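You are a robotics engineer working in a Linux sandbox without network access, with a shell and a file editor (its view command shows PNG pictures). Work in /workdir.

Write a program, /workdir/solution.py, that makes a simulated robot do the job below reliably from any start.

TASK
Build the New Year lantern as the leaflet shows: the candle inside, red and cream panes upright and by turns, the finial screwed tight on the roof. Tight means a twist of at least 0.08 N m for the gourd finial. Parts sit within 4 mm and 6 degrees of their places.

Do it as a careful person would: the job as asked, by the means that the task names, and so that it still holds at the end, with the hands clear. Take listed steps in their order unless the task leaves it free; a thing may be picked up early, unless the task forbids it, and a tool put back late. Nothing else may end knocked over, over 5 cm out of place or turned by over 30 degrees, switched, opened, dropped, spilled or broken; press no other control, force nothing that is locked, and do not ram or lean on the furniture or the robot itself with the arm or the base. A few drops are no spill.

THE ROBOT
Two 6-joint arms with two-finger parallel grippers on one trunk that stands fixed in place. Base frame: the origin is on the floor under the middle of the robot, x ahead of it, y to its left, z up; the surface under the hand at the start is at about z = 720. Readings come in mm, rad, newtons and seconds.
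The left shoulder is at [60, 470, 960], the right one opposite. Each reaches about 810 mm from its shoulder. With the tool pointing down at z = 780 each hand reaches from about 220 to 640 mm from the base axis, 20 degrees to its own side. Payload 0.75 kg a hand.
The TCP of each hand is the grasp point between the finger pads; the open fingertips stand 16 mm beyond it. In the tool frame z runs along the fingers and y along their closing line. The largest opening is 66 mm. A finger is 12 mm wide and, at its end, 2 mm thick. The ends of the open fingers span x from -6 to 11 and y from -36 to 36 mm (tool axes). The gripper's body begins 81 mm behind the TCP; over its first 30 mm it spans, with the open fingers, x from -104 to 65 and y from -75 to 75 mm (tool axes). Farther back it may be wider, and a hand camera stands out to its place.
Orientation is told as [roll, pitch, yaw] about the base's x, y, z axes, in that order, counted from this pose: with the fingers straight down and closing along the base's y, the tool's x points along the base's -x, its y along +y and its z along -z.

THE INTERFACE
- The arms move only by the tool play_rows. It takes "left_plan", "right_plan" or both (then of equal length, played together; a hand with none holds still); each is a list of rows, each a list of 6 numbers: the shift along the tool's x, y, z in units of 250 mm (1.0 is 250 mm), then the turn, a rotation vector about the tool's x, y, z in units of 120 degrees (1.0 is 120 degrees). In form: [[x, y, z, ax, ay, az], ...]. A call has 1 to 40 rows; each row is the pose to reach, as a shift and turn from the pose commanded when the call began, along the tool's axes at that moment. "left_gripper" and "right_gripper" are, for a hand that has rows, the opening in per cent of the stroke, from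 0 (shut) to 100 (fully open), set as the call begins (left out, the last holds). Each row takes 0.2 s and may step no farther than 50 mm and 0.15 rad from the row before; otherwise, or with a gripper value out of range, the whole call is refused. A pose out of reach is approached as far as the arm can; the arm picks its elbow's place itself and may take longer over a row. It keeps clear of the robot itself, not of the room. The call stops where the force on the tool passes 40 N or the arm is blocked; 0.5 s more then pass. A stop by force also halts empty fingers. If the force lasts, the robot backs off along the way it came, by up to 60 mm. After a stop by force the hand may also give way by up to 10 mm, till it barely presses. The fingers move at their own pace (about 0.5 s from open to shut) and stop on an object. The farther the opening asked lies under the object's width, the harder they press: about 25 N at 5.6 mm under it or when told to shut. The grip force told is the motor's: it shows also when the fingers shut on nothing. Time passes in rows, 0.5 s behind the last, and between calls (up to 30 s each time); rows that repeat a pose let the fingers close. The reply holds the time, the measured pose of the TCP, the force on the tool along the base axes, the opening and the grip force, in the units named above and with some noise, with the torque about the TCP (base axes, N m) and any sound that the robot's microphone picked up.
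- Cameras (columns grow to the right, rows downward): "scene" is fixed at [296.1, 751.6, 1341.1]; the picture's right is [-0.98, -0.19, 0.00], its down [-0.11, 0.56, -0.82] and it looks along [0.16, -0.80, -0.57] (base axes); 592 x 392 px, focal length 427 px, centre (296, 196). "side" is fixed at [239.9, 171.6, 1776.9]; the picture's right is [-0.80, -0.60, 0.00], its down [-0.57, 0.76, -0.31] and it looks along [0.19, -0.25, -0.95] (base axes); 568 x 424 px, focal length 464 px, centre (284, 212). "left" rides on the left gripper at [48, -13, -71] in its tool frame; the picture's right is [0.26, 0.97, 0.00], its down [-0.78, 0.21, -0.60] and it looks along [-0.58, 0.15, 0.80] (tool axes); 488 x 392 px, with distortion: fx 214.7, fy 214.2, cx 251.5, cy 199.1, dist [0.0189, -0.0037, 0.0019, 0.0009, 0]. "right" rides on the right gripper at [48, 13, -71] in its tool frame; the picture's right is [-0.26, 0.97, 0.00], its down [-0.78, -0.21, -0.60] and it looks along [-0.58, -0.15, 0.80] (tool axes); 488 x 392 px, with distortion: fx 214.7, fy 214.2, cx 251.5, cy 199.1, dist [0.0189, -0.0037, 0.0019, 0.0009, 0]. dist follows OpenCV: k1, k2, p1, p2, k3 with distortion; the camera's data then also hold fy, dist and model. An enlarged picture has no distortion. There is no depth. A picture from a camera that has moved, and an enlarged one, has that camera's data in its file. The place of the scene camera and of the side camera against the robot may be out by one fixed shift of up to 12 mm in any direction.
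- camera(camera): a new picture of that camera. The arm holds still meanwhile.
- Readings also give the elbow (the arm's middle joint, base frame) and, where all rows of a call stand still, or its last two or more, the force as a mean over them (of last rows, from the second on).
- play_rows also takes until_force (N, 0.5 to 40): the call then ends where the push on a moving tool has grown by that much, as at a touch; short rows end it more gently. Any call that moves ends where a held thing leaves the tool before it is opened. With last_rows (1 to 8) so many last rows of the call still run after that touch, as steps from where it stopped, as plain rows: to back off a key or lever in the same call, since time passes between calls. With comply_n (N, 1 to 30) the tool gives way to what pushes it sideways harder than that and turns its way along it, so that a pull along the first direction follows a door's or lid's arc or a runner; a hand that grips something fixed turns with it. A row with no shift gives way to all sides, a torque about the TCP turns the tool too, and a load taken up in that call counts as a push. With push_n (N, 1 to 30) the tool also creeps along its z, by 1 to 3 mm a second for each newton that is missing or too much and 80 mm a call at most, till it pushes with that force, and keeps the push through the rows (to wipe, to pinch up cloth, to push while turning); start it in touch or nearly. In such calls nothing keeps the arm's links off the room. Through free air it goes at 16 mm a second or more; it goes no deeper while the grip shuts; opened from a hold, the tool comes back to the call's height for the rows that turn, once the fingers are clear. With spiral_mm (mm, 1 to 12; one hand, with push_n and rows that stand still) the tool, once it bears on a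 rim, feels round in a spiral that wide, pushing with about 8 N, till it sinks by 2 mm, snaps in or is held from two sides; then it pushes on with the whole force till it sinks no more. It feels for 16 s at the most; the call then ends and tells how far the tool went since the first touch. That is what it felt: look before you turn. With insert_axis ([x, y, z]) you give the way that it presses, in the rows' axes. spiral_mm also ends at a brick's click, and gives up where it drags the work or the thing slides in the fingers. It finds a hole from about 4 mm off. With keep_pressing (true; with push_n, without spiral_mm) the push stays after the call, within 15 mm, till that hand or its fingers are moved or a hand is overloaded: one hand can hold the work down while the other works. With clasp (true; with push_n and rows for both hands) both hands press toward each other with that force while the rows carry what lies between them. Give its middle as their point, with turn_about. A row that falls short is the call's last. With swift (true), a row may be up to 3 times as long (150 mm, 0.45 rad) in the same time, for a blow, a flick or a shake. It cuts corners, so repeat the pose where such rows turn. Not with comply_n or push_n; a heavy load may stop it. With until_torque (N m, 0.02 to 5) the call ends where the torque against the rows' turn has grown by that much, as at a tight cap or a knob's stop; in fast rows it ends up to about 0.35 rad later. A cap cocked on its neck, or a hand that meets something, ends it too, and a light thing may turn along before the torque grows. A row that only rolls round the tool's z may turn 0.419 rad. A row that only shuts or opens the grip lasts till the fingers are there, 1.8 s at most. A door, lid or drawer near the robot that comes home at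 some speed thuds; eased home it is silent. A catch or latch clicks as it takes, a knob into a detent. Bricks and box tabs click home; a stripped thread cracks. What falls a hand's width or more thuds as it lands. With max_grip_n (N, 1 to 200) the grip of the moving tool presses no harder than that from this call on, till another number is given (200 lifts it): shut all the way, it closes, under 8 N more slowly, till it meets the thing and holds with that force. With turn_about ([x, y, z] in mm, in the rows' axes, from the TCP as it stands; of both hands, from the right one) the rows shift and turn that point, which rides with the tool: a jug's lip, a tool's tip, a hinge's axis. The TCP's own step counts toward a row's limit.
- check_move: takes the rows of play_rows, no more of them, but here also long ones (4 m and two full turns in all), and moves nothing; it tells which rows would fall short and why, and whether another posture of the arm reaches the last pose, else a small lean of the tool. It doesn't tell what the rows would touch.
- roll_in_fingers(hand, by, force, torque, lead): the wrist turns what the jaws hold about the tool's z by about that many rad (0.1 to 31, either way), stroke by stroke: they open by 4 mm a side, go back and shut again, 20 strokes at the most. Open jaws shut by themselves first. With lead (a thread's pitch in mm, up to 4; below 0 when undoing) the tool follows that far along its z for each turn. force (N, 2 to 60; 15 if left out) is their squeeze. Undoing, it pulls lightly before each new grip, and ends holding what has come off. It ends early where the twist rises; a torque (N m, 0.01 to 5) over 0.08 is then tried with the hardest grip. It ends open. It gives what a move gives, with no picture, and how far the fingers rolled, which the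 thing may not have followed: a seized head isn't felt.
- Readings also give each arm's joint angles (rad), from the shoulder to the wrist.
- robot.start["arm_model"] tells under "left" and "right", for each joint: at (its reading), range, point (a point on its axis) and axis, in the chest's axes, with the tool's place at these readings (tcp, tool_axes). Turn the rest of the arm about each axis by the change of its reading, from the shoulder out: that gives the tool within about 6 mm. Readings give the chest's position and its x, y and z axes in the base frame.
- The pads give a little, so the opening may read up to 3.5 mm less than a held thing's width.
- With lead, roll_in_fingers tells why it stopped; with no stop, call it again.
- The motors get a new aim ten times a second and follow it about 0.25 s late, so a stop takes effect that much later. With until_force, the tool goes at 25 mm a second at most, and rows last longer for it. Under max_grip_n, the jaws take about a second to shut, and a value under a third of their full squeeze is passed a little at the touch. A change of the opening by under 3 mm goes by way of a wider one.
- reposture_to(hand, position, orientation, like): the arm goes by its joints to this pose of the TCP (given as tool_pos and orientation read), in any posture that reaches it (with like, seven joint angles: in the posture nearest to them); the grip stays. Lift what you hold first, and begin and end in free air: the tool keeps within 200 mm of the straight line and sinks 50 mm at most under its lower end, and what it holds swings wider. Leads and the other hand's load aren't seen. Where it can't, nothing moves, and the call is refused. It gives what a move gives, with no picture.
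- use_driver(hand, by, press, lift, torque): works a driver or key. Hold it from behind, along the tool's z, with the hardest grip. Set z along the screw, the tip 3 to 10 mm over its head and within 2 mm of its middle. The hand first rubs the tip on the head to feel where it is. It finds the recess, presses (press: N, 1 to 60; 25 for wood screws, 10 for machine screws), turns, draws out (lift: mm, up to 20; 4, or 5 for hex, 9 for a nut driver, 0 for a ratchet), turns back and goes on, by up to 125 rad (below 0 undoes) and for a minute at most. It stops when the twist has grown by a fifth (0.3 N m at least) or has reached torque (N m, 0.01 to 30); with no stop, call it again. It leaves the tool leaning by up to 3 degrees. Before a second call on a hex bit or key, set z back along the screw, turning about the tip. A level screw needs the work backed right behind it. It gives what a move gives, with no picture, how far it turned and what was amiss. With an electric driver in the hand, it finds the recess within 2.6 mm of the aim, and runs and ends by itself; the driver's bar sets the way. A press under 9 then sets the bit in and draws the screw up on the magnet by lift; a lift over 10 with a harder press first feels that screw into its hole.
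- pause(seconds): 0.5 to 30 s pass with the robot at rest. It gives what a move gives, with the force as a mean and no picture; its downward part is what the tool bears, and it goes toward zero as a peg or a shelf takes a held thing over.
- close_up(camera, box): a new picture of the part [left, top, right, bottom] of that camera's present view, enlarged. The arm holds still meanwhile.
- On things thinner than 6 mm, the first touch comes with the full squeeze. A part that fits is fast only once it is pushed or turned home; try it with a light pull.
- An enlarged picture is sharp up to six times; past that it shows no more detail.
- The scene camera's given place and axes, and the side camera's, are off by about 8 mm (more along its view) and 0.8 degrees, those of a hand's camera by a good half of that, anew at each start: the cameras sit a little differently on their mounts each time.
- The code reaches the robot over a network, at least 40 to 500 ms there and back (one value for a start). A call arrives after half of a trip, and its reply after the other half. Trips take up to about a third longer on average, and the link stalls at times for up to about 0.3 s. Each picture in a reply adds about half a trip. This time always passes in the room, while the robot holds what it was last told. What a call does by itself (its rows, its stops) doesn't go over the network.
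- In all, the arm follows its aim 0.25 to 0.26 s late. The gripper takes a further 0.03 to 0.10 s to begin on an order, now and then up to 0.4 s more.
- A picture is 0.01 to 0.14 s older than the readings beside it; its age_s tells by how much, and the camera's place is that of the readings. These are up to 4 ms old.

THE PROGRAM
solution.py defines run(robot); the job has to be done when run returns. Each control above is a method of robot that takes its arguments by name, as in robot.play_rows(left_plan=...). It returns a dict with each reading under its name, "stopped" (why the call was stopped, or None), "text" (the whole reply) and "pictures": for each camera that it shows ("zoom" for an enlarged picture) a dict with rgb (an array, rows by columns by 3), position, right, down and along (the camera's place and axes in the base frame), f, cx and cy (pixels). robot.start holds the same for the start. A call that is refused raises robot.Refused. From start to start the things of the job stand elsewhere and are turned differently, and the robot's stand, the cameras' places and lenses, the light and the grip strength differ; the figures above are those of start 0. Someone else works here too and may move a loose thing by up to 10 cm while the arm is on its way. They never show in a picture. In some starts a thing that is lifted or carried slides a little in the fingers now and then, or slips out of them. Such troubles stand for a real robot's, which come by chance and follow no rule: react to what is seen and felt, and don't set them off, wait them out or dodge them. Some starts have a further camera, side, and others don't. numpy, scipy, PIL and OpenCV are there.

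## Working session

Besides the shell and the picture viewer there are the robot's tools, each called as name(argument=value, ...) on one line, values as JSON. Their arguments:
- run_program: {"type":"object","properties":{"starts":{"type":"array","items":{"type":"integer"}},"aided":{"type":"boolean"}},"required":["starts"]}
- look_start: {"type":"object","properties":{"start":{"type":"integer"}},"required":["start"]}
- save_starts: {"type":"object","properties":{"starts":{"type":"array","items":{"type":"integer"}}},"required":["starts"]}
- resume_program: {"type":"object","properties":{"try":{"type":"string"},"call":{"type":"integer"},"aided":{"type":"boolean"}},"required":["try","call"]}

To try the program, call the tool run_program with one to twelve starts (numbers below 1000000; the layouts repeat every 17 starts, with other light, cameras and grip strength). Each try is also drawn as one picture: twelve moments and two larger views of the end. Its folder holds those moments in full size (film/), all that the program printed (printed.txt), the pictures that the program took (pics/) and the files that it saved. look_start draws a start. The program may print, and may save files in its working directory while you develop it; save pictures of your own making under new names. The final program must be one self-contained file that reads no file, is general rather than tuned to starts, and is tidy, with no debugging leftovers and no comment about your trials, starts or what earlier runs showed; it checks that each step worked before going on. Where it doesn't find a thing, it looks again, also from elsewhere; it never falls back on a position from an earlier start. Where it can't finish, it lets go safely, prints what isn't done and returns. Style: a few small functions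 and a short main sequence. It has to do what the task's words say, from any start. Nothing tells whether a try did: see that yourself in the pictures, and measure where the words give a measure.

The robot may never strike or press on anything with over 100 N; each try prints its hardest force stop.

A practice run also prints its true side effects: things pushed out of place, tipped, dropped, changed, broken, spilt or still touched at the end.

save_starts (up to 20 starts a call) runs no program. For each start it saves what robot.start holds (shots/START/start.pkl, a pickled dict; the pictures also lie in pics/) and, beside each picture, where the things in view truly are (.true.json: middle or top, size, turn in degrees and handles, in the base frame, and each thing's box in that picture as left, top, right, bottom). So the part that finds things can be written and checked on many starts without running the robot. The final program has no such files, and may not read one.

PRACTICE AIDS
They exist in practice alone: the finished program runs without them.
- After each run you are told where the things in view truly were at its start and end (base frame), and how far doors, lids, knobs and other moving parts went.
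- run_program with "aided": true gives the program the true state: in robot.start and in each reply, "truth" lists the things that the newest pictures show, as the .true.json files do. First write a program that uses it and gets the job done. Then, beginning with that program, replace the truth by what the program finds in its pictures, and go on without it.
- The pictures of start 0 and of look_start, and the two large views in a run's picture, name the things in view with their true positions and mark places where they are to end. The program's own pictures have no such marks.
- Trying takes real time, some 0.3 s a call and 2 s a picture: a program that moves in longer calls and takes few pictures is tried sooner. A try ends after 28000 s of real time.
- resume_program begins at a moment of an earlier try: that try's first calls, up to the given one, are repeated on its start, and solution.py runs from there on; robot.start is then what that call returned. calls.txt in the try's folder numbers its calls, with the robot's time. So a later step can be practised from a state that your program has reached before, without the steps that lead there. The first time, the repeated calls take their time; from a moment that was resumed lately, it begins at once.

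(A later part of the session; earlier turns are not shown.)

```bash
cd /workdir; grep -E 'NOTE|FINIAL|text|FAIL|Error' runs/025_start4/log.txt | cut -c1-150 | sed 's/^\[\([0-9]*\) [0-9]* [0-9]*\]/\1/; s/NOTE//; s/None//'
```

```text
490 FINIAL on roof [ 0.09  0.57 76.38] lean 0.3 hand [ 1.54  0.24 98.09] roof [ 0.1 -0.6  0.7] [ -0.1   0.  119.7] base yaw 0.6
494  borne q6 -2.686 lag -0.2 tz 0.04 fz 13.8 z 98.3 crown -1.0 [1, -1, 138] panes [0, 0, 0, 0, 0, 0, 0] 
495  stroke q6 2.692 lag 7.4 tz 0.04 fz 7.1 z 97.6 crown -1.0 [0, -1, 138] panes [0, 0, 0, 0, 0, 0, 0] 
499 FINIAL on roof [ 0.16  0.41 75.4 ] lean 1.1 hand [-1.2  -0.24 98.23] roof [ 0.1 -0.6  0.6] [ -0.    0.1 119.9] base yaw -0.1
502  borne q6 -2.701 lag 0.2 tz -0.02 fz 10.5 z 98.2 crown 1.0 [1, -1, 138] panes [0, 0, 0, 0, 0, 0, 0] 
503  stroke q6 2.693 lag 7.3 tz 0.08 fz 10.5 z 97.1 crown 0.0 [0, -1, 138] panes [0, 0, 0, 0, 0, 0, 0] 
507 FINIAL on roof [ 0.14  0.37 74.49] lean 1.5 hand [-0.48 -0.3  97.43] roof [ 0.2 -0.6  0.6] [ -0.    0.1 119.8] base yaw 0.1
511  borne q6 -2.698 lag 0.6 tz 0.0 fz 11.2 z 99.1 crown 0.0 [1, 0, 138] panes [0, 0, 0, 0, 0, 0, 0] 
512  stroke q6 2.688 lag 12.6 tz 0.07 fz 9.5 z 98.0 crown 0.0 [1, 0, 138] panes [0, 0, 0, 0, 0, 0, 0] 
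516 FINIAL on roof [ 0.12  0.3  73.56] lean 1.7 hand [-0.26 -0.21 98.24] roof [ 0.3 -0.6  0.6] [ -0.    0.1 119.8] base yaw -0.0
520  borne q6 -2.697 lag -0.1 tz 0.03 fz 18.5 z 96.0 crown 0.0 [1, 0, 138] panes [0, 0, 0, 0, 0, 0, 0] 
521  stroke q6 2.686 lag 13.5 tz -0.01 fz 8.8 z 95.3 crown 0.0 [0, -1, 138] panes [0, 0, 0, 0, 0, 0, 0] 
525 FINIAL on roof [ 0.05  0.27 72.66] lean 1.9 hand [-0.09 -0.02 94.51] roof [ 0.4 -0.6  0.6] [ -0.    0.1 119.8] base yaw 0.0
529  borne q6 -2.703 lag -0.1 tz 0.01 fz 14.2 z 96.6 crown 0.0 [1, 0, 138] panes [0, 0, 0, 0, 0, 0, 0] 
530  stroke q6 2.695 lag 4.8 tz 0.07 fz 11.7 z 95.9 crown 0.0 [1, 0, 138] panes [0, 0, 0, 0, 0, 0, 0] 
534 FINIAL on roof [ 0.03  0.26 71.84] lean 1.9 hand [ 0.1   0.23 96.04] roof [ 0.4 -0.4  0.7] [ -0.    0.1 119.7] base yaw -0.1
538  borne q6 -2.689 lag -2.3 tz 0.02 fz 13.3 z 94.4 crown 0.0 [1, -1, 138] panes [0, 0, 0, 0, 0, 0, 0] 
539  stroke q6 2.694 lag 4.2 tz 0.07 fz 13.3 z 93.6 crown 0.0 [1, -1, 138] panes [0, 0, 0, 0, 0, 0, 0] 
543 FINIAL on roof [ 0.01  0.22 70.87] lean 1.9 hand [ 0.01 -0.39 93.52] roof [ 0.4 -0.1  0.6] [ -0.    0.  119.6] base yaw -0.0
546  borne q6 -2.694 lag 0.1 tz 0.03 fz 9.0 z 93.7 crown 0.0 [1, -1, 138] panes [0, 0, 0, 0, 0, 0, 0] 
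547  stroke q6 -0.797 lag 3.5 tz 0.06 fz 13.0 z 93.2 crown 0.0 [1, -1, 138] panes [0, 0, 0, 0, 0, 0, 0] 
548  stroke q6 1.104 lag 2.3 tz 0.09 fz 8.7 z 93.1 crown 0.0 [1, -1, 138] panes [0, 0, 0, 0, 0, 0, 0] 
549    text: stopped in row 16 (right hand): the torque grew by the amount asked; the commanded pose is now the measured one
550  stroke q6 1.848 lag 0.8 tz -0.03 fz 0.9 z 93.0 crown 0.0 [0, -1, 138] panes [0, 0, 0, 0, 0, 0, 0] 
551    text: stopped in row 3 (right hand): the torque grew by the amount asked; the commanded pose is now the measured one
552  stroke q6 1.938 lag 2.3 tz 0.0 fz -0.3 z 93.4 crown -4.0 [1, -1, 138] panes [0, 0, 0, 0, 0, 0, 0] 
553    text: stopped in row 3 (right hand): the torque grew by the amount asked; the commanded pose is now the measured one
554  stroke q6 1.984 lag 1.4 tz 0.06 fz 0.1 z 93.4 crown -6.0 [0, -1, 138] panes [1, 0, 1, 1, 1, 0, 0] 
555    text: stopped in row 3 (right hand): the torque grew by the amount asked; the commanded pose is now the measured one
556  stroke q6 2.016 lag 2.4 tz 0.02 fz 0.8 z 93.4 crown -5.0 [1, -1, 138] panes [1, 0, 1, 1, 0, 2, 0] 
557    text: stopped in row 3 (right hand): the torque grew by the amount asked; the commanded pose is now the measured one
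558  stroke q6 2.059 lag 1.2 tz 0.03 fz -0.1 z 93.4 crown -6.0 [1, 0, 138] panes [1, 1, 1, 1, 1, 2, 0] 
559    text: stopped in row 3 (right hand): the torque grew by the amount asked; the commanded pose is now the measured one
560  stroke q6 2.088 lag 3.4 tz 0.05 fz 2.6 z 93.2 crown -5.0 [1, 1, 138] panes [1, 0, 4, 1, 0, 2, 0] 
561    text: stopped in row 3 (right hand): the torque grew by the amount asked; the commanded pose is now the measured one
562  stroke q6 2.112 lag 2.2 tz 0.03 fz 1.6 z 93.2 crown -6.0 [0, 1, 138] panes [1, 0, 4, 1, 1, 2, 0] 
563    text: stopped in row 3 (right hand): the torque grew by the amount asked; the commanded pose is now the measured one
564  stroke q6 2.144 lag 1.3 tz 0.03 fz 2.2 z 93.1 crown -6.0 [1, 1, 138] panes [0, 0, 4, 1, 0, 2, 0] 
565    text: stopped in row 3 (right hand): the torque grew by the amount asked; the commanded pose is now the measured one
566  stroke q6 2.168 lag 3.0 tz 0.11 fz 3.0 z 93.2 crown -7.0 [1, 2, 139] panes [1, 0, 4, 2, 1, 3, 0] 
567    text: stopped in row 3 (right hand): the torque grew by the amount asked; the commanded pose is now the measured one
568  stroke q6 2.181 lag -0.6 tz 0.07 fz 0.1 z 93.3 crown -7.0 [0, 1, 139] panes [4, 1, 4, 2, 1, 3, 0] 
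569    text: stopped in row 3 (right hand): the torque grew by the amount asked; the commanded pose is now the measured one
570  stroke q6 2.201 lag 4.6 tz 0.07 fz 0.7 z 93.3 crown -7.0 [0, 1, 139] panes [4, 1, 4, 2, 1, 3, 0] 
571    text: stopped in row 3 (right hand): the torque grew by the amount asked; the commanded pose is now the measured one
572  stroke q6 2.226 lag 5.9 tz 0.06 fz 1.0 z 93.3 crown -7.0 [0, 2, 139] panes [4, 1, 4, 2, 1, 3, 0] 
573    text: stopped in row 3 (right hand): the torque grew by the amount asked; the commanded pose is now the measured one
574  stroke q6 2.260 lag 0.6 tz 0.05 fz 3.2 z 93.3 crown -7.0 [1, 2, 139] panes [4, 1, 4, 2, 1, 3, 0] 
575    text: stopped in row 3 (right hand): the torque grew by the amount asked; the commanded pose is now the measured one
576  stroke q6 2.275 lag 2.2 tz 0.02 fz 2.7 z 93.3 crown -7.0 [0, 2, 139] panes [4, 1, 4, 2, 1, 4, 0] 
577    text: stopped in row 3 (right hand): the torque grew by the amount asked; the commanded pose is now the measured one
578  stroke q6 2.290 lag 1.6 tz 0.04 fz -0.9 z 93.3 crown -7.0 [0, 1, 139] panes [4, 1, 4, 2, 1, 4, 0] 
579    text: stopped in row 3 (right hand): the torque grew by the amount asked; the commanded pose is now the measured one
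580  stroke q6 2.302 lag 1.3 tz 0.04 fz 2.7 z 93.3 crown -7.0 [0, 2, 139] panes [4, 1, 4, 2, 1, 4, 0] 
581    text: stopped in row 3 (right hand): the torque grew by the amount asked; the commanded pose is now the measured one
582  stroke q6 2.329 lag 0.8 tz 0.05 fz 2.1 z 93.2 crown -6.0 [1, 1, 138] panes [4, 0, 4, 2, 1, 4, 0] 
583    text: stopped in row 3 (right hand): the torque grew by the amount asked; the commanded pose is now the measured one
584  stroke q6 2.351 lag 1.8 tz 0.04 fz 1.1 z 93.2 crown -6.0 [1, 2, 138] panes [4, 0, 4, 2, 1, 4, 0] 
585    text: stopped in row 3 (right hand): the torque grew by the amount asked; the commanded pose is now the measured one
586  stroke q6 2.372 lag 1.8 tz 0.06 fz 2.1 z 93.3 crown -7.0 [1, 2, 139] panes [4, 0, 4, 2, 1, 4, 0] 
587    text: stopped in row 3 (right hand): the torque grew by the amount asked; the commanded pose is now the measured one
588  stroke q6 2.383 lag 1.1 tz 0.05 fz 0.9 z 93.5 crown -7.0 [0, 1, 139] panes [4, 1, 4, 2, 1, 4, 0] 
589    text: stopped in row 3 (right hand): the torque grew by the amount asked; the commanded pose is now the measured one
590  stroke q6 2.401 lag 2.5 tz 0.04 fz -0.8 z 93.5 crown -7.0 [0, 1, 139] panes [4, 1, 4, 1, 1, 4, 0] 
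591    text: stopped in row 3 (right hand): the torque grew by the amount asked; the commanded pose is now the measured one
592  stroke q6 2.428 lag 2.0 tz 0.04 fz 1.3 z 93.4 crown -6.0 [0, 2, 139] panes [4, 0, 4, 2, 0, 4, 0] 
593    text: stopped in row 3 (right hand): the torque grew by the amount asked; the commanded pose is now the measured one
594  stroke q6 2.454 lag 4.2 tz 0.03 fz 0.7 z 93.3 crown -6.0 [0, 2, 139] panes [4, 0, 4, 2, 1, 4, 0] 
595    text: stopped in row 3 (right hand): the torque grew by the amount asked; the commanded pose is now the measured one
596  stroke q6 2.481 lag 2.3 tz 0.0 fz -0.2 z 93.4 crown -6.0 [0, 1, 139] panes [4, 0, 4, 1, 1, 4, 0] 
597    text: stopped in row 3 (right hand): the torque grew by the amount asked; the commanded pose is now the measured one
598  stroke q6 2.512 lag 3.6 tz 0.03 fz 0.5 z 93.5 crown -6.0 [0, 0, 139] panes [4, 0, 4, 1, 1, 4, 0] 
599    text: stopped in row 3 (right hand): the torque grew by the amount asked; the commanded pose is now the measured one
600  stroke q6 2.539 lag 0.7 tz 0.01 fz -0.2 z 93.4 crown -6.0 [-1, 1, 139] panes [4, 1, 4, 1, 1, 4, 0] 
601    text: stopped in row 3 (right hand): the torque grew by the amount asked; the commanded pose is now the measured one
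602  stroke q6 2.561 lag 1.3 tz 0.01 fz -0.3 z 93.3 crown -7.0 [0, 1, 139] panes [4, 1, 4, 2, 1, 4, 0] 
603    text: stopped in row 3 (right hand): the torque grew by the amount asked; the commanded pose is now the measured one
604  stroke q6 2.577 lag 2.3 tz 0.09 fz -0.4 z 93.3 crown -8.0 [-1, 1, 139] panes [4, 1, 4, 2, 2, 4, 0] 
605    text: stopped in row 3 (right hand): the torque grew by the amount asked; the commanded pose is now the measured one
606  stroke q6 2.587 lag 1.8 tz 0.05 fz -0.4 z 93.4 crown -8.0 [-1, 1, 139] panes [4, 2, 4, 2, 2, 4, 0] 
607    text: stopped in row 3 (right hand): the torque grew by the amount asked; the commanded pose is now the measured one
608  stroke q6 2.589 lag 1.4 tz 0.05 fz 0.8 z 93.4 crown -8.0 [-1, 1, 139] panes [4, 2, 4, 3, 2, 4, 0] 
609    text: stopped in row 3 (right hand): the torque grew by the amount asked; the commanded pose is now the measured one
610  stroke q6 2.593 lag 0.9 tz 0.05 fz -0.4 z 93.5 crown -8.0 [-1, 1, 139] panes [4, 2, 4, 3, 2, 4, 0] 
611    text: stopped in row 3 (right hand): the torque grew by the amount asked; the commanded pose is now the measured one
612  stroke q6 2.600 lag 5.4 tz 0.11 fz 2.5 z 93.4 crown -8.0 [0, 1, 139] panes [4, 2, 4, 3, 2, 4, 0] 
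613    text: stopped in row 3 (right hand): the torque grew by the amount asked; the commanded pose is now the measured one
614  stroke q6 2.601 lag 1.2 tz 0.1 fz -0.6 z 93.4 crown -8.0 [-1, 1, 139] panes [4, 2, 4, 3, 2, 4, 0] 
615    text: stopped in row 2 (right hand): the torque grew by the amount asked; the commanded pose is now the measured one
616  stroke q6 2.612 lag 4.6 tz 0.05 fz -0.8 z 93.4 crown -8.0 [0, 1, 139] panes [4, 2, 4, 3, 2, 4, 0] 
617    text: stopped in row 2 (right hand): the torque grew by the amount asked; the commanded pose is now the measured one
618  stroke q6 2.627 lag 2.5 tz 0.07 fz 0.9 z 93.5 crown -9.0 [0, 1, 139] panes [4, 2, 4, 4, 2, 4, 0] 
619    text: stopped in row 2 (right hand): the torque grew by the amount asked; the commanded pose is now the measured one
620  stroke q6 2.632 lag 2.4 tz 0.14 fz 1.8 z 93.5 crown -9.0 [0, 2, 139] panes [4, 2, 4, 4, 2, 4, 0] 
621    text: stopped in row 2 (right hand): the torque grew by the amount asked; the commanded pose is now the measured one
622  stroke q6 2.629 lag 3.3 tz 0.09 fz 2.1 z 93.4 crown -9.0 [-1, 2, 139] panes [4, 2, 4, 4, 2, 4, 0] 
623    text: stopped in row 2 (right hand): the torque grew by the amount asked; the commanded pose is now the measured one
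624  stroke q6 2.629 lag 3.8 tz 0.1 fz 2.6 z 93.4 crown -9.0 [0, 2, 139] panes [4, 1, 4, 4, 2, 4, 0] 
625    text: stopped in row 2 (right hand): the torque grew by the amount asked; the commanded pose is now the measured one
626  stroke q6 2.625 lag 6.3 tz 0.06 fz 0.9 z 93.5 crown -8.0 [-1, 2, 139] panes [4, 1, 4, 4, 2, 4, 0] 
627    text: stopped in row 2 (right hand): the torque grew by the amount asked; the commanded pose is now the measured one
628  stroke q6 2.640 lag 3.0 tz 0.08 fz 0.0 z 93.5 crown -9.0 [-1, 1, 139] panes [4, 2, 4, 4, 2, 4, 0] 
629    text: stopped in row 2 (right hand): the torque grew by the amount asked; the commanded pose is now the measured one
630  stroke q6 2.644 lag 0.5 tz 0.06 fz -0.1 z 93.5 crown -9.0 [-1, 1, 139] panes [4, 2, 4, 4, 2, 4, 0] 
631    text: stopped in row 2 (right hand): the torque grew by the amount asked; the commanded pose is now the measured one
632  stroke q6 2.645 lag 3.9 tz 0.04 fz -0.2 z 93.5 crown -9.0 [-1, 1, 139] panes [4, 2, 4, 5, 2, 4, 0] 
633    text: stopped in row 2 (right hand): the torque grew by the amount asked; the commanded pose is now the measured one
634  stroke q6 2.649 lag 4.4 tz 0.12 fz 2.3 z 93.5 crown -9.0 [-1, 2, 139] panes [4, 2, 4, 5, 2, 4, 0] 
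635    text: stopped in row 2 (right hand): the torque grew by the amount asked; the commanded pose is now the measured one
636  stroke q6 2.646 lag 3.6 tz 0.11 fz 2.3 z 93.5 crown -9.0 [-1, 1, 139] panes [4, 2, 4, 5, 2, 4, 0] 
637    text: stopped in row 2 (right hand): the torque grew by the amount asked; the commanded pose is now the measured one
638  stroke q6 2.651 lag 1.0 tz 0.1 fz 0.4 z 93.5 crown -9.0 [-1, 1, 139] panes [4, 2, 4, 5, 3, 4, 0] 
642 FINIAL on roof [ 0.01  0.29 70.32] lean 2.0 hand [ 1.63  2.42 94.24] roof [ 0.2 -0.2  0.6] [ -0.    0.  119.3] base yaw -0.4
646  borne q6 -2.698 lag -0.8 tz 0.01 fz 11.4 z 93.7 crown 0.0 [0, 1, 138] panes [4, 0, 4, 4, 0, 4, 0] 
647    text: stopped in row 3 (right hand): the torque grew by the amount asked; the commanded pose is now the measured one
648  stroke q6 -2.681 lag 1.7 tz -0.01 fz -0.4 z 93.6 crown -1.0 [-1, 0, 138] panes [4, 0, 4, 4, 0, 4, 0] 
649    text: stopped in row 3 (right hand): the torque grew by the amount asked; the commanded pose is now the measured one
650  stroke q6 -2.609 lag 1.3 tz 0.04 fz -0.7 z 93.9 crown -4.0 [-1, 0, 138] panes [4, 0, 4, 4, 0, 4, 0] 
651    text: stopped in row 3 (right hand): the torque grew by the amount asked; the commanded pose is now the measured one
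652  stroke q6 -2.563 lag 2.6 tz 0.0 fz -0.9 z 94.2 crown -6.0 [-1, 0, 139] panes [4, 1, 4, 4, 1, 4, 0] 
653    text: stopped in row 3 (right hand): the torque grew by the amount asked; the commanded pose is now the measured one
654  stroke q6 -2.538 lag 1.5 tz 0.05 fz -0.8 z 94.2 crown -8.0 [-1, 0, 139] panes [4, 1, 4, 4, 1, 4, 0] 
655    text: stopped in row 3 (right hand): the torque grew by the amount asked; the commanded pose is now the measured one
656  stroke q6 -2.525 lag 0.6 tz 0.07 fz -0.7 z 94.3 crown -7.0 [-1, 0, 139] panes [4, 1, 4, 4, 1, 4, 0] 
657    text: stopped in row 3 (right hand): the torque grew by the amount asked; the commanded pose is now the measured one
658  stroke q6 -2.505 lag -0.9 tz 0.05 fz -0.5 z 94.4 crown -8.0 [-1, 1, 139] panes [4, 1, 4, 5, 1, 4, 0] 
659    text: stopped in row 3 (right hand): the torque grew by the amount asked; the commanded pose is now the measured one
660  stroke q6 -2.497 lag 1.5 tz 0.05 fz 2.2 z 94.4 crown -7.0 [0, 1, 139] panes [4, 1, 4, 5, 1, 4, 0] 
661    text: stopped in row 3 (right hand): the torque grew by the amount asked; the commanded pose is now the measured one
662  stroke q6 -2.479 lag 1.9 tz 0.04 fz -6.3 z 94.5 crown -7.0 [-1, 1, 139] panes [4, 1, 4, 4, 1, 4, 0] 
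663    text: stopped in row 3 (right hand): the torque grew by the amount asked; the commanded pose is now the measured one
664  stroke q6 -2.455 lag 1.5 tz 0.02 fz 0.6 z 94.5 crown -7.0 [0, 1, 139] panes [4, 1, 4, 4, 1, 4, 0] 
< truncated lines 134-207 >
... stroke q6 -1.895 lag 1.7 tz 0.12 fz 1.2 z 94.9 crown -8.0 [0, 1, 139] panes [4, 1, 4, 5, 2, 4, 0] 
739    text: stopped in row 3 (right hand): the torque grew by the amount asked; the commanded pose is now the measured one
740  stroke q6 -1.891 lag 3.8 tz 0.07 fz 0.0 z 94.7 crown -8.0 [0, 1, 139] panes [4, 1, 4, 5, 2, 4, 0] 
741    text: stopped in row 3 (right hand): the torque grew by the amount asked; the commanded pose is now the measured one
742  stroke q6 -1.885 lag 2.3 tz 0.06 fz 0.0 z 94.7 crown -9.0 [0, 1, 139] panes [4, 1, 4, 5, 2, 4, 0] 
743    text: stopped in row 3 (right hand): the torque grew by the amount asked; the commanded pose is now the measured one
744  stroke q6 -1.874 lag 2.7 tz 0.05 fz -4.0 z 94.9 crown -8.0 [-1, 0, 139] panes [4, 1, 4, 4, 2, 4, 0] 
745    text: stopped in row 3 (right hand): the torque grew by the amount asked; the commanded pose is now the measured one
746  stroke q6 -1.857 lag 1.2 tz 0.08 fz -0.3 z 94.8 crown -8.0 [-1, 1, 139] panes [4, 1, 4, 5, 2, 4, 0] 
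747    text: stopped in row 3 (right hand): the torque grew by the amount asked; the commanded pose is now the measured one
748  stroke q6 -1.845 lag 1.0 tz 0.05 fz 0.2 z 94.8 crown -7.0 [-1, 1, 139] panes [4, 1, 4, 5, 2, 4, 0] 
749    text: stopped in row 3 (right hand): the torque grew by the amount asked; the commanded pose is now the measured one
750  stroke q6 -1.823 lag 2.8 tz 0.03 fz -6.3 z 94.6 crown -8.0 [-1, 0, 139] panes [4, 1, 4, 4, 2, 4, 0] 
751    text: stopped in row 3 (right hand): the torque grew by the amount asked; the commanded pose is now the measured one
752  stroke q6 -1.813 lag 1.4 tz 0.0 fz 1.1 z 94.9 crown -7.0 [-1, 1, 139] panes [4, 1, 4, 5, 2, 4, 0] 
753    text: stopped in row 3 (right hand): the torque grew by the amount asked; the commanded pose is now the measured one
754  stroke q6 -1.805 lag 1.4 tz -0.02 fz -7.0 z 94.9 crown -7.0 [-2, 0, 139] panes [4, 1, 4, 4, 2, 4, 0] 
755    text: stopped in row 3 (right hand): the torque grew by the amount asked; the commanded pose is now the measured one
756  stroke q6 -1.784 lag 0.2 tz 0.05 fz 0.6 z 94.8 crown -8.0 [-1, 1, 139] panes [4, 1, 4, 4, 2, 4, 0] 
757    text: stopped in row 3 (right hand): the torque grew by the amount asked; the commanded pose is now the measured one
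758  stroke q6 -1.771 lag 2.5 tz 0.01 fz -6.3 z 94.9 crown -7.0 [-2, 0, 139] panes [4, 1, 4, 4, 2, 4, 0] 
759    text: stopped in row 3 (right hand): the torque grew by the amount asked; the commanded pose is now the measured one
760  stroke q6 -1.739 lag 1.3 tz 0.03 fz 0.6 z 94.9 crown -7.0 [-1, 1, 139] panes [4, 1, 4, 4, 2, 4, 0] 
761    text: stopped in row 3 (right hand): the torque grew by the amount asked; the commanded pose is now the measured one
762  stroke q6 -1.723 lag 1.0 tz 0.03 fz -0.1 z 95.1 crown -8.0 [-1, 1, 139] panes [4, 1, 4, 5, 2, 4, 0] 
763    text: stopped in row 3 (right hand): the torque grew by the amount asked; the commanded pose is now the measured one
764  stroke q6 -1.713 lag -0.2 tz 0.08 fz -5.9 z 94.9 crown -8.0 [-1, 1, 139] panes [4, 1, 4, 4, 2, 4, 0] 
765    text: stopped in row 3 (right hand): the torque grew by the amount asked; the commanded pose is now the measured one
766  stroke q6 -1.703 lag 1.1 tz 0.1 fz 1.5 z 94.9 crown -8.0 [-1, 1, 139] panes [4, 1, 4, 5, 2, 4, 0] 
767    text: stopped in row 3 (right hand): the torque grew by the amount asked; the commanded pose is now the measured one
768  stroke q6 -1.691 lag 1.6 tz 0.04 fz 1.4 z 94.9 crown -8.0 [-1, 1, 139] panes [4, 1, 4, 5, 2, 4, 0] 
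769    text: stopped in row 3 (right hand): the torque grew by the amount asked; the commanded pose is now the measured one
770  stroke q6 -1.682 lag 2.5 tz 0.03 fz 1.2 z 94.8 crown -7.0 [-1, 2, 139] panes [4, 0, 4, 5, 1, 4, 0] 
771    text: stopped in row 3 (right hand): the torque grew by the amount asked; the commanded pose is now the measured one
772  stroke q6 -1.662 lag 1.9 tz 0.03 fz -6.0 z 94.7 crown -7.0 [-1, 1, 139] panes [4, 1, 4, 4, 2, 4, 0] 
773    text: stopped in row 3 (right hand): the torque grew by the amount asked; the commanded pose is now the measured one
774  stroke q6 -1.632 lag 2.3 tz 0.06 fz 1.7 z 94.7 crown -6.0 [-1, 2, 139] panes [4, 0, 4, 4, 1, 4, 0] 
775    text: stopped in row 3 (right hand): the torque grew by the amount asked; the commanded pose is now the measured one
776  stroke q6 -1.604 lag 0.5 tz 0.03 fz -4.7 z 94.6 crown -7.0 [-1, 1, 139] panes [4, 0, 4, 4, 1, 4, 0] 
777    text: stopped in row 3 (right hand): the torque grew by the amount asked; the commanded pose is now the measured one
778  stroke q6 -1.584 lag 0.4 tz 0.01 fz -4.6 z 95.0 crown -7.0 [-1, 1, 139] panes [4, 0, 4, 4, 1, 4, 0] 
779    text: stopped in row 3 (right hand): the torque grew by the amount asked; the commanded pose is now the measured one
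780  stroke q6 -1.560 lag 2.0 tz 0.05 fz -5.5 z 95.2 crown -8.0 [-1, 1, 139] panes [4, 1, 4, 4, 2, 4, 0] 
781    text: stopped in row 3 (right hand): the torque grew by the amount asked; the commanded pose is now the measured one
782  stroke q6 -1.545 lag 1.3 tz 0.04 fz 0.4 z 95.1 crown -8.0 [-1, 2, 139] panes [4, 0, 4, 5, 1, 4, 0] 
783    text: stopped in row 3 (right hand): the torque grew by the amount asked; the commanded pose is now the measured one
784  stroke q6 -1.530 lag 1.2 tz 0.07 fz -5.6 z 95.2 crown -8.0 [-1, 1, 139] panes [4, 1, 4, 4, 2, 4, 0] 
785    text: stopped in row 3 (right hand): the torque grew by the amount asked; the commanded pose is now the measured one
786  stroke q6 -1.520 lag 4.1 tz 0.02 fz -0.8 z 95.3 crown -8.0 [-1, 1, 139] panes [4, 1, 4, 4, 2, 4, 0] 
787    text: stopped in row 3 (right hand): the torque grew by the amount asked; the commanded pose is now the measured one
788  stroke q6 -1.507 lag 3.0 tz 0.07 fz 0.4 z 95.1 crown -8.0 [-1, 1, 139] panes [4, 1, 4, 5, 2, 4, 0] 
789    text: stopped in row 3 (right hand): the torque grew by the amount asked; the commanded pose is now the measured one
790  stroke q6 -1.499 lag 2.3 tz 0.03 fz -5.2 z 95.2 crown -8.0 [-1, 0, 139] panes [4, 1, 4, 5, 2, 4, 0] 
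791    text: stopped in row 3 (right hand): the torque grew by the amount asked; the commanded pose is now the measured one
792  stroke q6 -1.484 lag 1.5 tz 0.04 fz -5.7 z 95.2 crown -9.0 [-1, 0, 139] panes [4, 2, 4, 5, 2, 4, 0] 
793    text: stopped in row 3 (right hand): the torque grew by the amount asked; the commanded pose is now the measured one
794  stroke q6 -1.478 lag 0.7 tz 0.06 fz -6.9 z 95.2 crown -9.0 [-1, 0, 139] panes [4, 2, 4, 4, 2, 4, 0] 
795    text: stopped in row 3 (right hand): the torque grew by the amount asked; the commanded pose is now the measured one
796  stroke q6 -1.468 lag 0.9 tz 0.08 fz -5.9 z 95.3 crown -8.0 [-1, 0, 139] panes [4, 2, 4, 5, 3, 4, 0] 
797    text: stopped in row 3 (right hand): the torque grew by the amount asked; the commanded pose is now the measured one
798  stroke q6 -1.457 lag 3.4 tz 0.06 fz -6.3 z 95.3 crown -9.0 [-1, 0, 139] panes [4, 2, 4, 5, 2, 4, 0] 
799    text: stopped in row 3 (right hand): the torque grew by the amount asked; the commanded pose is now the measured one
800  stroke q6 -1.450 lag 2.6 tz 0.08 fz 0.6 z 95.3 crown -9.0 [-1, 1, 139] panes [4, 2, 4, 5, 2, 4, 0] 
801    text: stopped in row 3 (right hand): the torque grew by the amount asked; the commanded pose is now the measured one
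802  stroke q6 -1.443 lag 2.9 tz 0.02 fz -5.9 z 95.3 crown -8.0 [-1, 1, 139] panes [4, 2, 4, 5, 2, 4, 0] 
803    text: stopped in row 3 (right hand): the torque grew by the amount asked; the commanded pose is now the measured one
804  stroke q6 -1.438 lag 2.0 tz 0.09 fz -6.6 z 95.2 crown -9.0 [-1, 1, 139] panes [4, 2, 4, 5, 2, 4, 0] 
805    text: stopped in row 3 (right hand): the torque grew by the amount asked; the commanded pose is now the measured one
806  stroke q6 -1.429 lag 1.0 tz 0.07 fz -1.3 z 95.2 crown -8.0 [-1, 1, 139] panes [4, 2, 4, 5, 2, 4, 0] 
807    text: stopped in row 3 (right hand): the torque grew by the amount asked; the commanded pose is now the measured one
808  stroke q6 -1.425 lag 2.7 tz 0.05 fz -5.9 z 95.2 crown -9.0 [-1, 1, 139] panes [4, 2, 4, 5, 2, 4, 0] 
809    text: stopped in row 3 (right hand): the torque grew by the amount asked; the commanded pose is now the measured one
810  stroke q6 -1.413 lag 1.0 tz 0.07 fz 1.3 z 95.2 crown -8.0 [0, 2, 139] panes [4, 2, 4, 5, 2, 4, 0] 
811    text: stopped in row 3 (right hand): the torque grew by the amount asked; the commanded pose is now the measured one
812  stroke q6 -1.401 lag 3.6 tz 0.05 fz 0.9 z 95.3 crown -8.0 [0, 2, 139] panes [4, 1, 4, 5, 2, 4, 0] 
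813    text: stopped in row 3 (right hand): the torque grew by the amount asked; the commanded pose is now the measured one
814  stroke q6 -1.386 lag 0.3 tz 0.07 fz -6.7 z 95.0 crown -8.0 [-1, 1, 139] panes [4, 2, 4, 4, 2, 4, 0] 
815    text: stopped in row 3 (right hand): the torque grew by the amount asked; the commanded pose is now the measured one
816  stroke q6 -1.381 lag 1.1 tz 0.04 fz -5.9 z 95.1 crown -8.0 [-1, 1, 139] panes [4, 2, 4, 4, 2, 4, 0] 
817    text: stopped in row 3 (right hand): the torque grew by the amount asked; the commanded pose is now the measured one
818  stroke q6 -1.368 lag 0.1 tz 0.06 fz -6.0 z 95.0 crown -9.0 [-1, 1, 139] panes [4, 2, 4, 5, 2, 4, 0] 
819    text: stopped in row 3 (right hand): the torque grew by the amount asked; the commanded pose is now the measured one
820  stroke q6 -1.360 lag 1.2 tz 0.04 fz -5.4 z 95.0 crown -8.0 [-1, 1, 139] panes [4, 2, 4, 5, 2, 4, 0] 
821    text: stopped in row 3 (right hand): the torque grew by the amount asked; the commanded pose is now the measured one
822  stroke q6 -1.352 lag 2.0 tz 0.07 fz -5.0 z 95.0 crown -8.0 [-1, 0, 139] panes [4, 2, 4, 5, 2, 4, 0] 
823    text: stopped in row 3 (right hand): the torque grew by the amount asked; the commanded pose is now the measured one
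824  stroke q6 -1.339 lag 1.2 tz 0.08 fz -6.1 z 95.1 crown -9.0 [-1, 0, 139] panes [4, 2, 4, 5, 2, 4, 0] 
825    text: stopped in row 3 (right hand): the torque grew by the amount asked; the commanded pose is now the measured one
826  stroke q6 -1.328 lag 1.4 tz 0.11 fz -6.6 z 94.9 crown -9.0 [-1, 0, 139] panes [4, 2, 4, 5, 2, 4, 0] 
827    text: stopped in row 3 (right hand): the torque grew by the amount asked; the commanded pose is now the measured one
828  stroke q6 -1.321 lag 3.8 tz 0.05 fz 1.2 z 95.0 crown -9.0 [0, 1, 139] panes [4, 1, 4, 5, 2, 4, 0] 
829    text: stopped in row 3 (right hand): the torque grew by the amount asked; the commanded pose is now the measured one
830  stroke q6 -1.315 lag 2.2 tz 0.04 fz -5.4 z 95.0 crown -8.0 [-1, 0, 139] panes [4, 2, 4, 5, 2, 4, 0] 
831    text: stopped in row 3 (right hand): the torque grew by the amount asked; the commanded pose is now the measured one
832  stroke q6 -1.310 lag 1.1 tz 0.06 fz -6.3 z 94.9 crown -8.0 [-1, 0, 139] panes [4, 2, 4, 5, 2, 4, 0] 
833    text: stopped in row 3 (right hand): the torque grew by the amount asked; the commanded pose is now the measured one
834  stroke q6 -1.298 lag 2.3 tz 0.08 fz -6.1 z 94.9 crown -9.0 [-1, 1, 139] panes [4, 2, 4, 5, 2, 4, 0] 
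835    text: stopped in row 3 (right hand): the torque grew by the amount asked; the commanded pose is now the measured one
836  stroke q6 -1.291 lag 4.2 tz 0.09 fz -4.0 z 95.0 crown -8.0 [-1, 1, 139] panes [4, 2, 4, 4, 2, 4, 0] 
837    text: stopped in row 3 (right hand): the torque grew by the amount asked; the commanded pose is now the measured one
838  stroke q6 -1.279 lag 0.9 tz 0.07 fz 1.9 z 94.8 crown -9.0 [0, 1, 139] panes [4, 1, 4, 5, 2, 4, 0] 
839    text: stopped in row 3 (right hand): the torque grew by the amount asked; the commanded pose is now the measured one
840  stroke q6 -1.277 lag 2.4 tz 0.06 fz 2.1 z 94.8 crown -9.0 [0, 1, 139] panes [4, 1, 4, 5, 2, 4, 0] 
841    text: stopped in row 3 (right hand): the torque grew by the amount asked; the commanded pose is now the measured one
842  stroke q6 -1.272 lag 1.2 tz 0.1 fz -5.3 z 94.8 crown -9.0 [-1, 1, 139] panes [4, 2, 4, 5, 2, 4, 0] 
843    text: stopped in row 3 (right hand): the torque grew by the amount asked; the commanded pose is now the measured one
844  stroke q6 -1.262 lag 2.8 tz 0.09 fz 1.7 z 94.7 crown -8.0 [0, 1, 139] panes [4, 1, 4, 5, 2, 4, 0] 
845    text: stopped in row 3 (right hand): the torque grew by the amount asked; the commanded pose is now the measured one
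846  stroke q6 -1.254 lag 1.4 tz 0.02 fz -0.5 z 94.8 crown -7.0 [-1, 1, 139] panes [4, 1, 4, 4, 1, 4, 0] 
847    text: stopped in row 3 (right hand): the torque grew by the amount asked; the commanded pose is now the measured one
848  stroke q6 -1.239 lag 1.5 tz 0.01 fz -6.8 z 94.9 crown -6.0 [-1, 1, 139] panes [4, 1, 4, 4, 1, 4, 0] 
849    text: stopped in row 3 (right hand): the torque grew by the amount asked; the commanded pose is now the measured one
850  stroke q6 -1.214 lag 2.6 tz 0.02 fz 0.7 z 95.2 crown -7.0 [-1, 2, 139] panes [4, 1, 4, 4, 1, 4, 0] 
851    text: stopped in row 3 (right hand): the torque grew by the amount asked; the commanded pose is now the measured one
852  stroke q6 -1.193 lag 0.3 tz 0.01 fz -4.6 z 95.2 crown -6.0 [-1, 2, 139] panes [4, 0, 4, 4, 1, 4, 0] 
853    text: stopped in row 3 (right hand): the torque grew by the amount asked; the commanded pose is now the measured one
854  stroke q6 -1.169 lag 2.9 tz 0.03 fz -5.9 z 95.3 crown -7.0 [-1, 2, 139] panes [4, 1, 4, 4, 2, 4, 0] 
855    text: stopped in row 3 (right hand): the torque grew by the amount asked; the commanded pose is now the measured one
856  stroke q6 -1.146 lag 2.2 tz 0.01 fz -6.4 z 95.4 crown -7.0 [-1, 2, 139] panes [4, 1, 4, 4, 1, 4, 0] 
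857    text: stopped in row 3 (right hand): the torque grew by the amount asked; the commanded pose is now the measured one
858  stroke q6 -1.123 lag 0.1 tz 0.01 fz -1.2 z 95.5 crown -5.0 [-1, 2, 139] panes [4, 0, 4, 4, 1, 4, 0] 
859    text: stopped in row 3 (right hand): the torque grew by the amount asked; the commanded pose is now the measured one
860  stroke q6 -1.087 lag 2.7 tz 0.01 fz -5.1 z 95.6 crown -4.0 [-2, 3, 139] panes [4, 0, 4, 4, 1, 4, 0] 
861    text: stopped in row 3 (right hand): the torque grew by the amount asked; the commanded pose is now the measured one
862  stroke q6 -1.048 lag 1.7 tz 0.01 fz -5.6 z 95.5 crown -6.0 [-1, 3, 139] panes [4, 0, 4, 4, 1, 4, 0] 
863    text: stopped in row 3 (right hand): the torque grew by the amount asked; the commanded pose is now the measured one
864  stroke q6 -1.017 lag 5.3 tz 0.03 fz -4.7 z 96.0 crown 0.0 [-3, 9, 139] panes [4, 0, 4, 2, 0, 4, 0] 
865  stroke q6 0.883 lag 4.9 tz 0.05 fz -2.0 z 97.2 crown -1.0 [11, 10, 139] panes [3, 6, 6, 5, 1, 6, 0] 
866  stroke q6 2.698 lag 7.2 tz 0.01 fz 2.4 z 98.4 crown -1.0 [13, 5, 142] panes [4, 6, 6, 5, 2, 5, 0] 
875 FAILED Traceback (most recent call last):
    z = old(s, arm); log('FINIAL on roof', s.finial.T[:3, 3], 'lean %.1f' % (lean(s.finial.T) / DEG), 'hand', apply(inv(s.roof.pose), arm.pose[:3, 3])
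```

```bash
cd /workdir; ls; wc -l src/*.py dev/*.py; cat src/e_arm.py
```

```text
__pycache__
dev
pics
runs
shots
solution.py
src
src_019
src_023
start0
tmp
   196 src/a_geometry.py
   112 src/b_parts.py
   148 src/c_vision.py
    86 src/d_world.py
   222 src/e_arm.py
   194 src/f_look.py
   109 src/g_moves.py
   426 src/h_job.py
    10 src/i_run.py
    17 dev/basetrack.py
     4 dev/build.py
    29 dev/bundle.py
    40 dev/core.py
    13 dev/drift.py
     2 dev/ed.py
    21 dev/fintrack.py
   187 dev/hooks.py
    21 dev/lean.py
    72 dev/lib0.py
    11 dev/misses.py
     9 dev/moves.py
    33 dev/offline.py
    16 dev/ov.py
    26 dev/panetrack.py
    14 dev/parts.py
    51 dev/pm.py
    26 dev/replay.py
    18 dev/sheet.py
    51 dev/smoke.py
    28 dev/t_fin.py
    20 dev/t_knock.py
    57 dev/t_plan.py
    44 dev/t_search.py
    20 dev/t_stiff.py
   165 dev/vis.py
    64 dev/x_fin.py
    42 dev/x_lean.py
     5 dev/x_main.py
    32 dev/x_motion.py
    43 dev/x_pane.py
    42 dev/x_res.py
    18 dev/x_rows.py
    17 dev/x_survey.py
  2761 total


# ---------------------------------------------------------------- the arms

UPPER, FORE, HAND = 305.9, 300.0, 200.0
DOWN = turned(np.pi, Y)


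def forward(q):
    """The tool's pose in the shoulder's axes, and each joint's axis and a point on it."""
    R, point, axes, points = np.eye(3), np.zeros(3), [], []
    for angle, axis, link in zip(q, (Z, Y, Y, Z, Y, Z), (0, UPPER, FORE, 0, HAND, 0)):
        axes.append(R @ axis)
        points.append(point)
        R = R @ spin(angle * axis)
        point = point + link * R[:, 2]
    return pose(point, R), np.array(axes), np.array(points)


def inverse(T):
    """The joint angles, elbow up, for a tool pose in the shoulder's axes."""
    wrist = T[:3, 3] - HAND * T[:3, 2]
    bend = np.arccos(np.clip((wrist @ wrist - UPPER ** 2 - FORE ** 2) / (2 * UPPER * FORE), -1, 1))
    rise = np.arctan2(length(wrist[:2]), wrist[2]) - np.arctan2(FORE * np.sin(bend), UPPER + FORE * np.cos(bend))
    M = (spin(heading(wrist) * Z) @ spin((rise + bend) * Y)).T @ T[:3, :3]
    way = 1 if M[0, 2] >= 0 else -1
    return np.array([heading(wrist), rise, bend, np.arctan2(way * M[1, 2], way * M[0, 2]),
                     way * np.arccos(np.clip(M[2, 2], -1, 1)), np.arctan2(way * M[2, 1], -way * M[2, 0])])


def strain(q):
    """0 for an easy posture, growing toward the limits of the joints, infinite beyond them."""
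    if not (q[1] < 1.41 and 0.25 < q[2] < 2.6 and abs(q[3]) < 1.3 and 0.13 < q[4] < 2.08 and abs(q[5]) < 2.7):
        return np.inf
    near_limits = np.maximum([q[1] - 1.28, 0.85 - q[2], 0.5 - q[2], 0.5 - q[4], 0.25 - q[4]], 0) @ [20, 4, 10, 2, 8]
    return near_limits + 0.2 * (abs(q[3]) + abs(q[5]))


def camera_pose(picture):
    axes = np.c_[picture['right'], picture['down'], picture['along']]
    return pose(picture['position'], Rotation.from_matrix(axes).as_matrix())


def eased(n):
    t = np.arange(1, n + 1) / n
    return t * t * (3 - 2 * t)


class Links:
    """The arm from shoulder to tool, with the errors of its joints: offsets, and sag under its weight."""

    def __init__(self, known, stand):
        self.stand, self.slot = stand, known.enrol(self, 12)
        self.errors, self.read = np.zeros(12), np.zeros(6)
        known.P[self.slot, self.slot] = np.diag(np.repeat([0.03, 0.008], 6) ** 2)

    def absorb(self, step):
        self.errors += step

    @staticmethod
    def load(q):
        T, axes, points = forward(q)
        return -np.cross(axes, apply(T, -130 * Z) - points)[:, 2] / [400, 400, 300, 70, 70, 70]

    def true(self, read):
        return read + self.errors[:6] + self.errors[6:] * self.load(read)

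    def reading(self, q):
        return q - self.errors[:6] - self.errors[6:] * self.load(q - self.errors[:6])

    def locate(self):
        (S, J), (T, axes, points) = self.stand.locate(), forward(self.true(self.read))
        joints = np.vstack([(np.cross(axes, T[:3, 3] - points) @ T[:3, :3]).T, (axes @ T[:3, :3]).T])
        J = adjoint(inv(T)) @ J
        J[:, self.slot] = np.c_[joints, joints * self.load(self.read)]
        return S @ T, J

    @property
    def pose(self):
        return self.stand.pose @ forward(self.true(self.read))[0]


class Arm:
    """Brings the true tool to a pose, leading each soft joint by what its friction holds it back."""
    SLOP = doubt(0.45, 0.12)
    HEAVY = np.array([0, 1, 1, 0, 0, 0])
    SAG, PLAY = np.array([[0, 20.2, 7.2, 3.3, 3.3, 0], [2.3, 16.5, 6.5, 2.6, 3.5, 2.5]]) / 1e3

    def __init__(self, robot, known, side):
        self.robot, self.known, self.side, self.held = robot, known, side, None
        self.sign = 1 if side == 'left' else -1
        self.shoulder = pose(robot.start['chest position'] + np.array(robot.start['arm_model'][side]['point'][1]))
        self.links = Links(known, Frame(known, None, self.shoulder, doubt(1.0, 0.2)))
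        self.hand = Frame(known, self.links, pose(), self.SLOP)
        self.note(robot.start)
        self.camera = Frame(known, self.hand, inv(self.told) @ camera_pose(robot.start['pictures'][side]), doubt(4.0, 0.5))
        self.sag, self.play, self.command = self.SAG, self.PLAY, self.told

    def note(self, reply):
        """Takes in the readings; the slop wanders the more, the farther the tool has gone."""
        self.reply, self.width, before = reply, reply[self.side + '_grip_width'], self.links.pose
        turn = Rotation.from_euler('xyz', reply[self.side + '_orientation']).as_matrix()
        self.told = pose(reply[self.side + '_tool_pos'], turn) @ DOWN
        self.links.read = inverse(inv(self.shoulder) @ self.told)
        gone = between(before, self.links.pose)
        keep = np.exp(-(length(gone[:3]) + 200 * length(gone[3:])) / 250)
        self.hand.T = nudge(keep * between(pose(), self.hand.T))
        self.known.P[self.hand.slot] *= keep
        self.known.P[:, self.hand.slot] *= keep
        self.hand.blur(self.SLOP * np.sqrt(1 - keep ** 2))

    @property
    def pose(self):
        return self.hand.pose

    def joints(self, T):
        return inverse(inv(self.links.stand.T) @ T @ inv(self.hand.T))

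    def tool(self, q):
        return self.links.stand.T @ forward(q)[0] @ self.hand.T

    def strain(self, T):
        return strain(self.links.reading(self.joints(T)))

    def radial(self, point, tilt=0.0, turn=0.0):
        """The tool at a point, its fingers leaning away from the shoulder by tilt."""
        return pose(point) @ turned(heading(point - self.shoulder[:3, 3]) + turn) @ turned(np.pi - tilt, Y)

    def shape(self, opening=None, case=True):
        return gripper_shape(round(self.width if opening is None else opening), -self.sign * case)

    def anchor(self):
        """Makes the commanded pose known again, which rows count from."""
        self.command = self.shoulder @ forward(self.links.read - self.sag * Links.load(self.links.read))[0]
        angles = Rotation.from_matrix((self.command @ inv(DOWN))[:3, :3]).as_euler('xyz')
        try:
            self.note(self.robot.reposture_to(hand=self.side, position=self.command[:3, 3].tolist(), orientation=angles.tolist(),
                                              like=list(self.reply[self.side + '_joint angles'])))
        except self.robot.Refused:
            self.command = self.told

    def play_rows(self, rows, **options):
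        """Plays rows in mm and rad; tells whether the arm stopped short."""
        width, plan = self.width, (np.array(rows) / np.repeat([250, 120 * DEG], 3)).tolist()
        self.note(self.robot.play_rows(**{self.side + '_plan': plan}, **options))
        self.command, text = self.command @ nudge(rows[-1]), self.reply['text']
        stopped = bool(self.reply['stopped']) or 'hand out of reach' in text
        if stopped:
            self.anchor()
        if self.held and (self.width < 0.6 * width - 1 or 'left the tool' in text):
            raise Slipped('the %s slipped out' % self.held.kind.name)
        return stopped

    def send(self, commands, opening=None, **options):
        """Goes through these commanded poses; tells whether the arm stopped short."""
        steps, last = [], self.command
        for T in commands:
            gone = between(last, T)
            n = 1 + int(max(length(gone[:3]) / 46, length(gone[3:]) / 0.14))
            steps += [last @ nudge(gone * (i + 1) / n) for i in range(n)]
            last = T
        if opening is not None:
            options[self.side + '_gripper'] = float(np.clip(opening / 0.66, 0, 100))
        while steps:
            rows = [between(self.command, T) for T in steps[:40]]
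            rows = rows[:next((i for i, row in enumerate(rows) if length(row[3:]) > 2.8), 40)]
            if self.play_rows(rows, **options):
                return True
            steps = steps[len(rows):]
        return False

    def follow(self, path, opening=None, free=True, **options):
        """Goes through these true joint angles, one a row. In free air it learns the joints' lag.

        A joint is led while it moves and let go at the end, or it would creep on.
        """
        last, way, commands = self.links.read, np.zeros(6), []
        for q in path:
            q, load = self.links.reading(q), Links.load(q)
            moving = np.abs(q - last) > 5e-4
            way, last = np.where(moving, np.sign(q - last), way), np.where(moving, q, last)
            rest = q - self.sag * load
            commands.append(rest + way * self.play * np.where(self.HEAVY, load, 1))
        commands += [commands[-1], rest]
        stopped = self.send([self.shoulder @ forward(q)[0] for q in commands], opening, **options)
        if free and not stopped:
            miss = 0.1 * np.clip(self.links.read - q, -0.005, 0.005) * abs(way) * self.HEAVY
            self.sag = np.clip(self.sag + miss, 0.7 * self.SAG, 1.3 * self.SAG)
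            self.play = np.clip(self.play - way * miss, 0.7 * self.PLAY, 1.3 * self.PLAY)
        return stopped

    def line(self, A, B, step=25.0):
        gone = between(A, B)
        n = 2 + int(1.5 * max(length(gone[:3]), 300 * length(gone[3:])) / step)
        return [self.joints(A @ nudge(gone * t)) for t in eased(n)]

    def arc(self, A, B, step=40.0):
        a, b = self.joints(A), self.joints(B)
        n = 2 + int(1.5 * np.abs((b - a) * [550, 550, 400, 250, 300, 300]).max() / step)
        return [a + (b - a) * t for t in eased(n)]

    def glide(self, T, step=10.0, **options):
        return self.follow(self.line(self.pose, T, step), **options)

    def roll(self, angle, step=0.4, **options):
        """Turns the wrist alone."""
        turns = np.linspace(0, angle, 2 + int(abs(angle) / step))[1:]
        self.play_rows(np.outer(turns, [0, 0, 0, 0, 0, 1]), **options)

    def twist(self, steps):
        """Rolls on in small steps; gives the mean torque read after them."""
        readings = []
        for _ in range(steps):
            self.roll(0.04)
            readings.append(self.reply[self.side + '_wrist_torque'][2])
        return np.mean(readings)

    def grip(self, opening, **options):
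        return self.send([self.command] * 3, opening, **options)

    def picture(self, box=(0, 0, 488, 392)):
        return View(self.robot.close_up(camera=self.side, box=[int(v) for v in box])['pictures']['zoom'])
```

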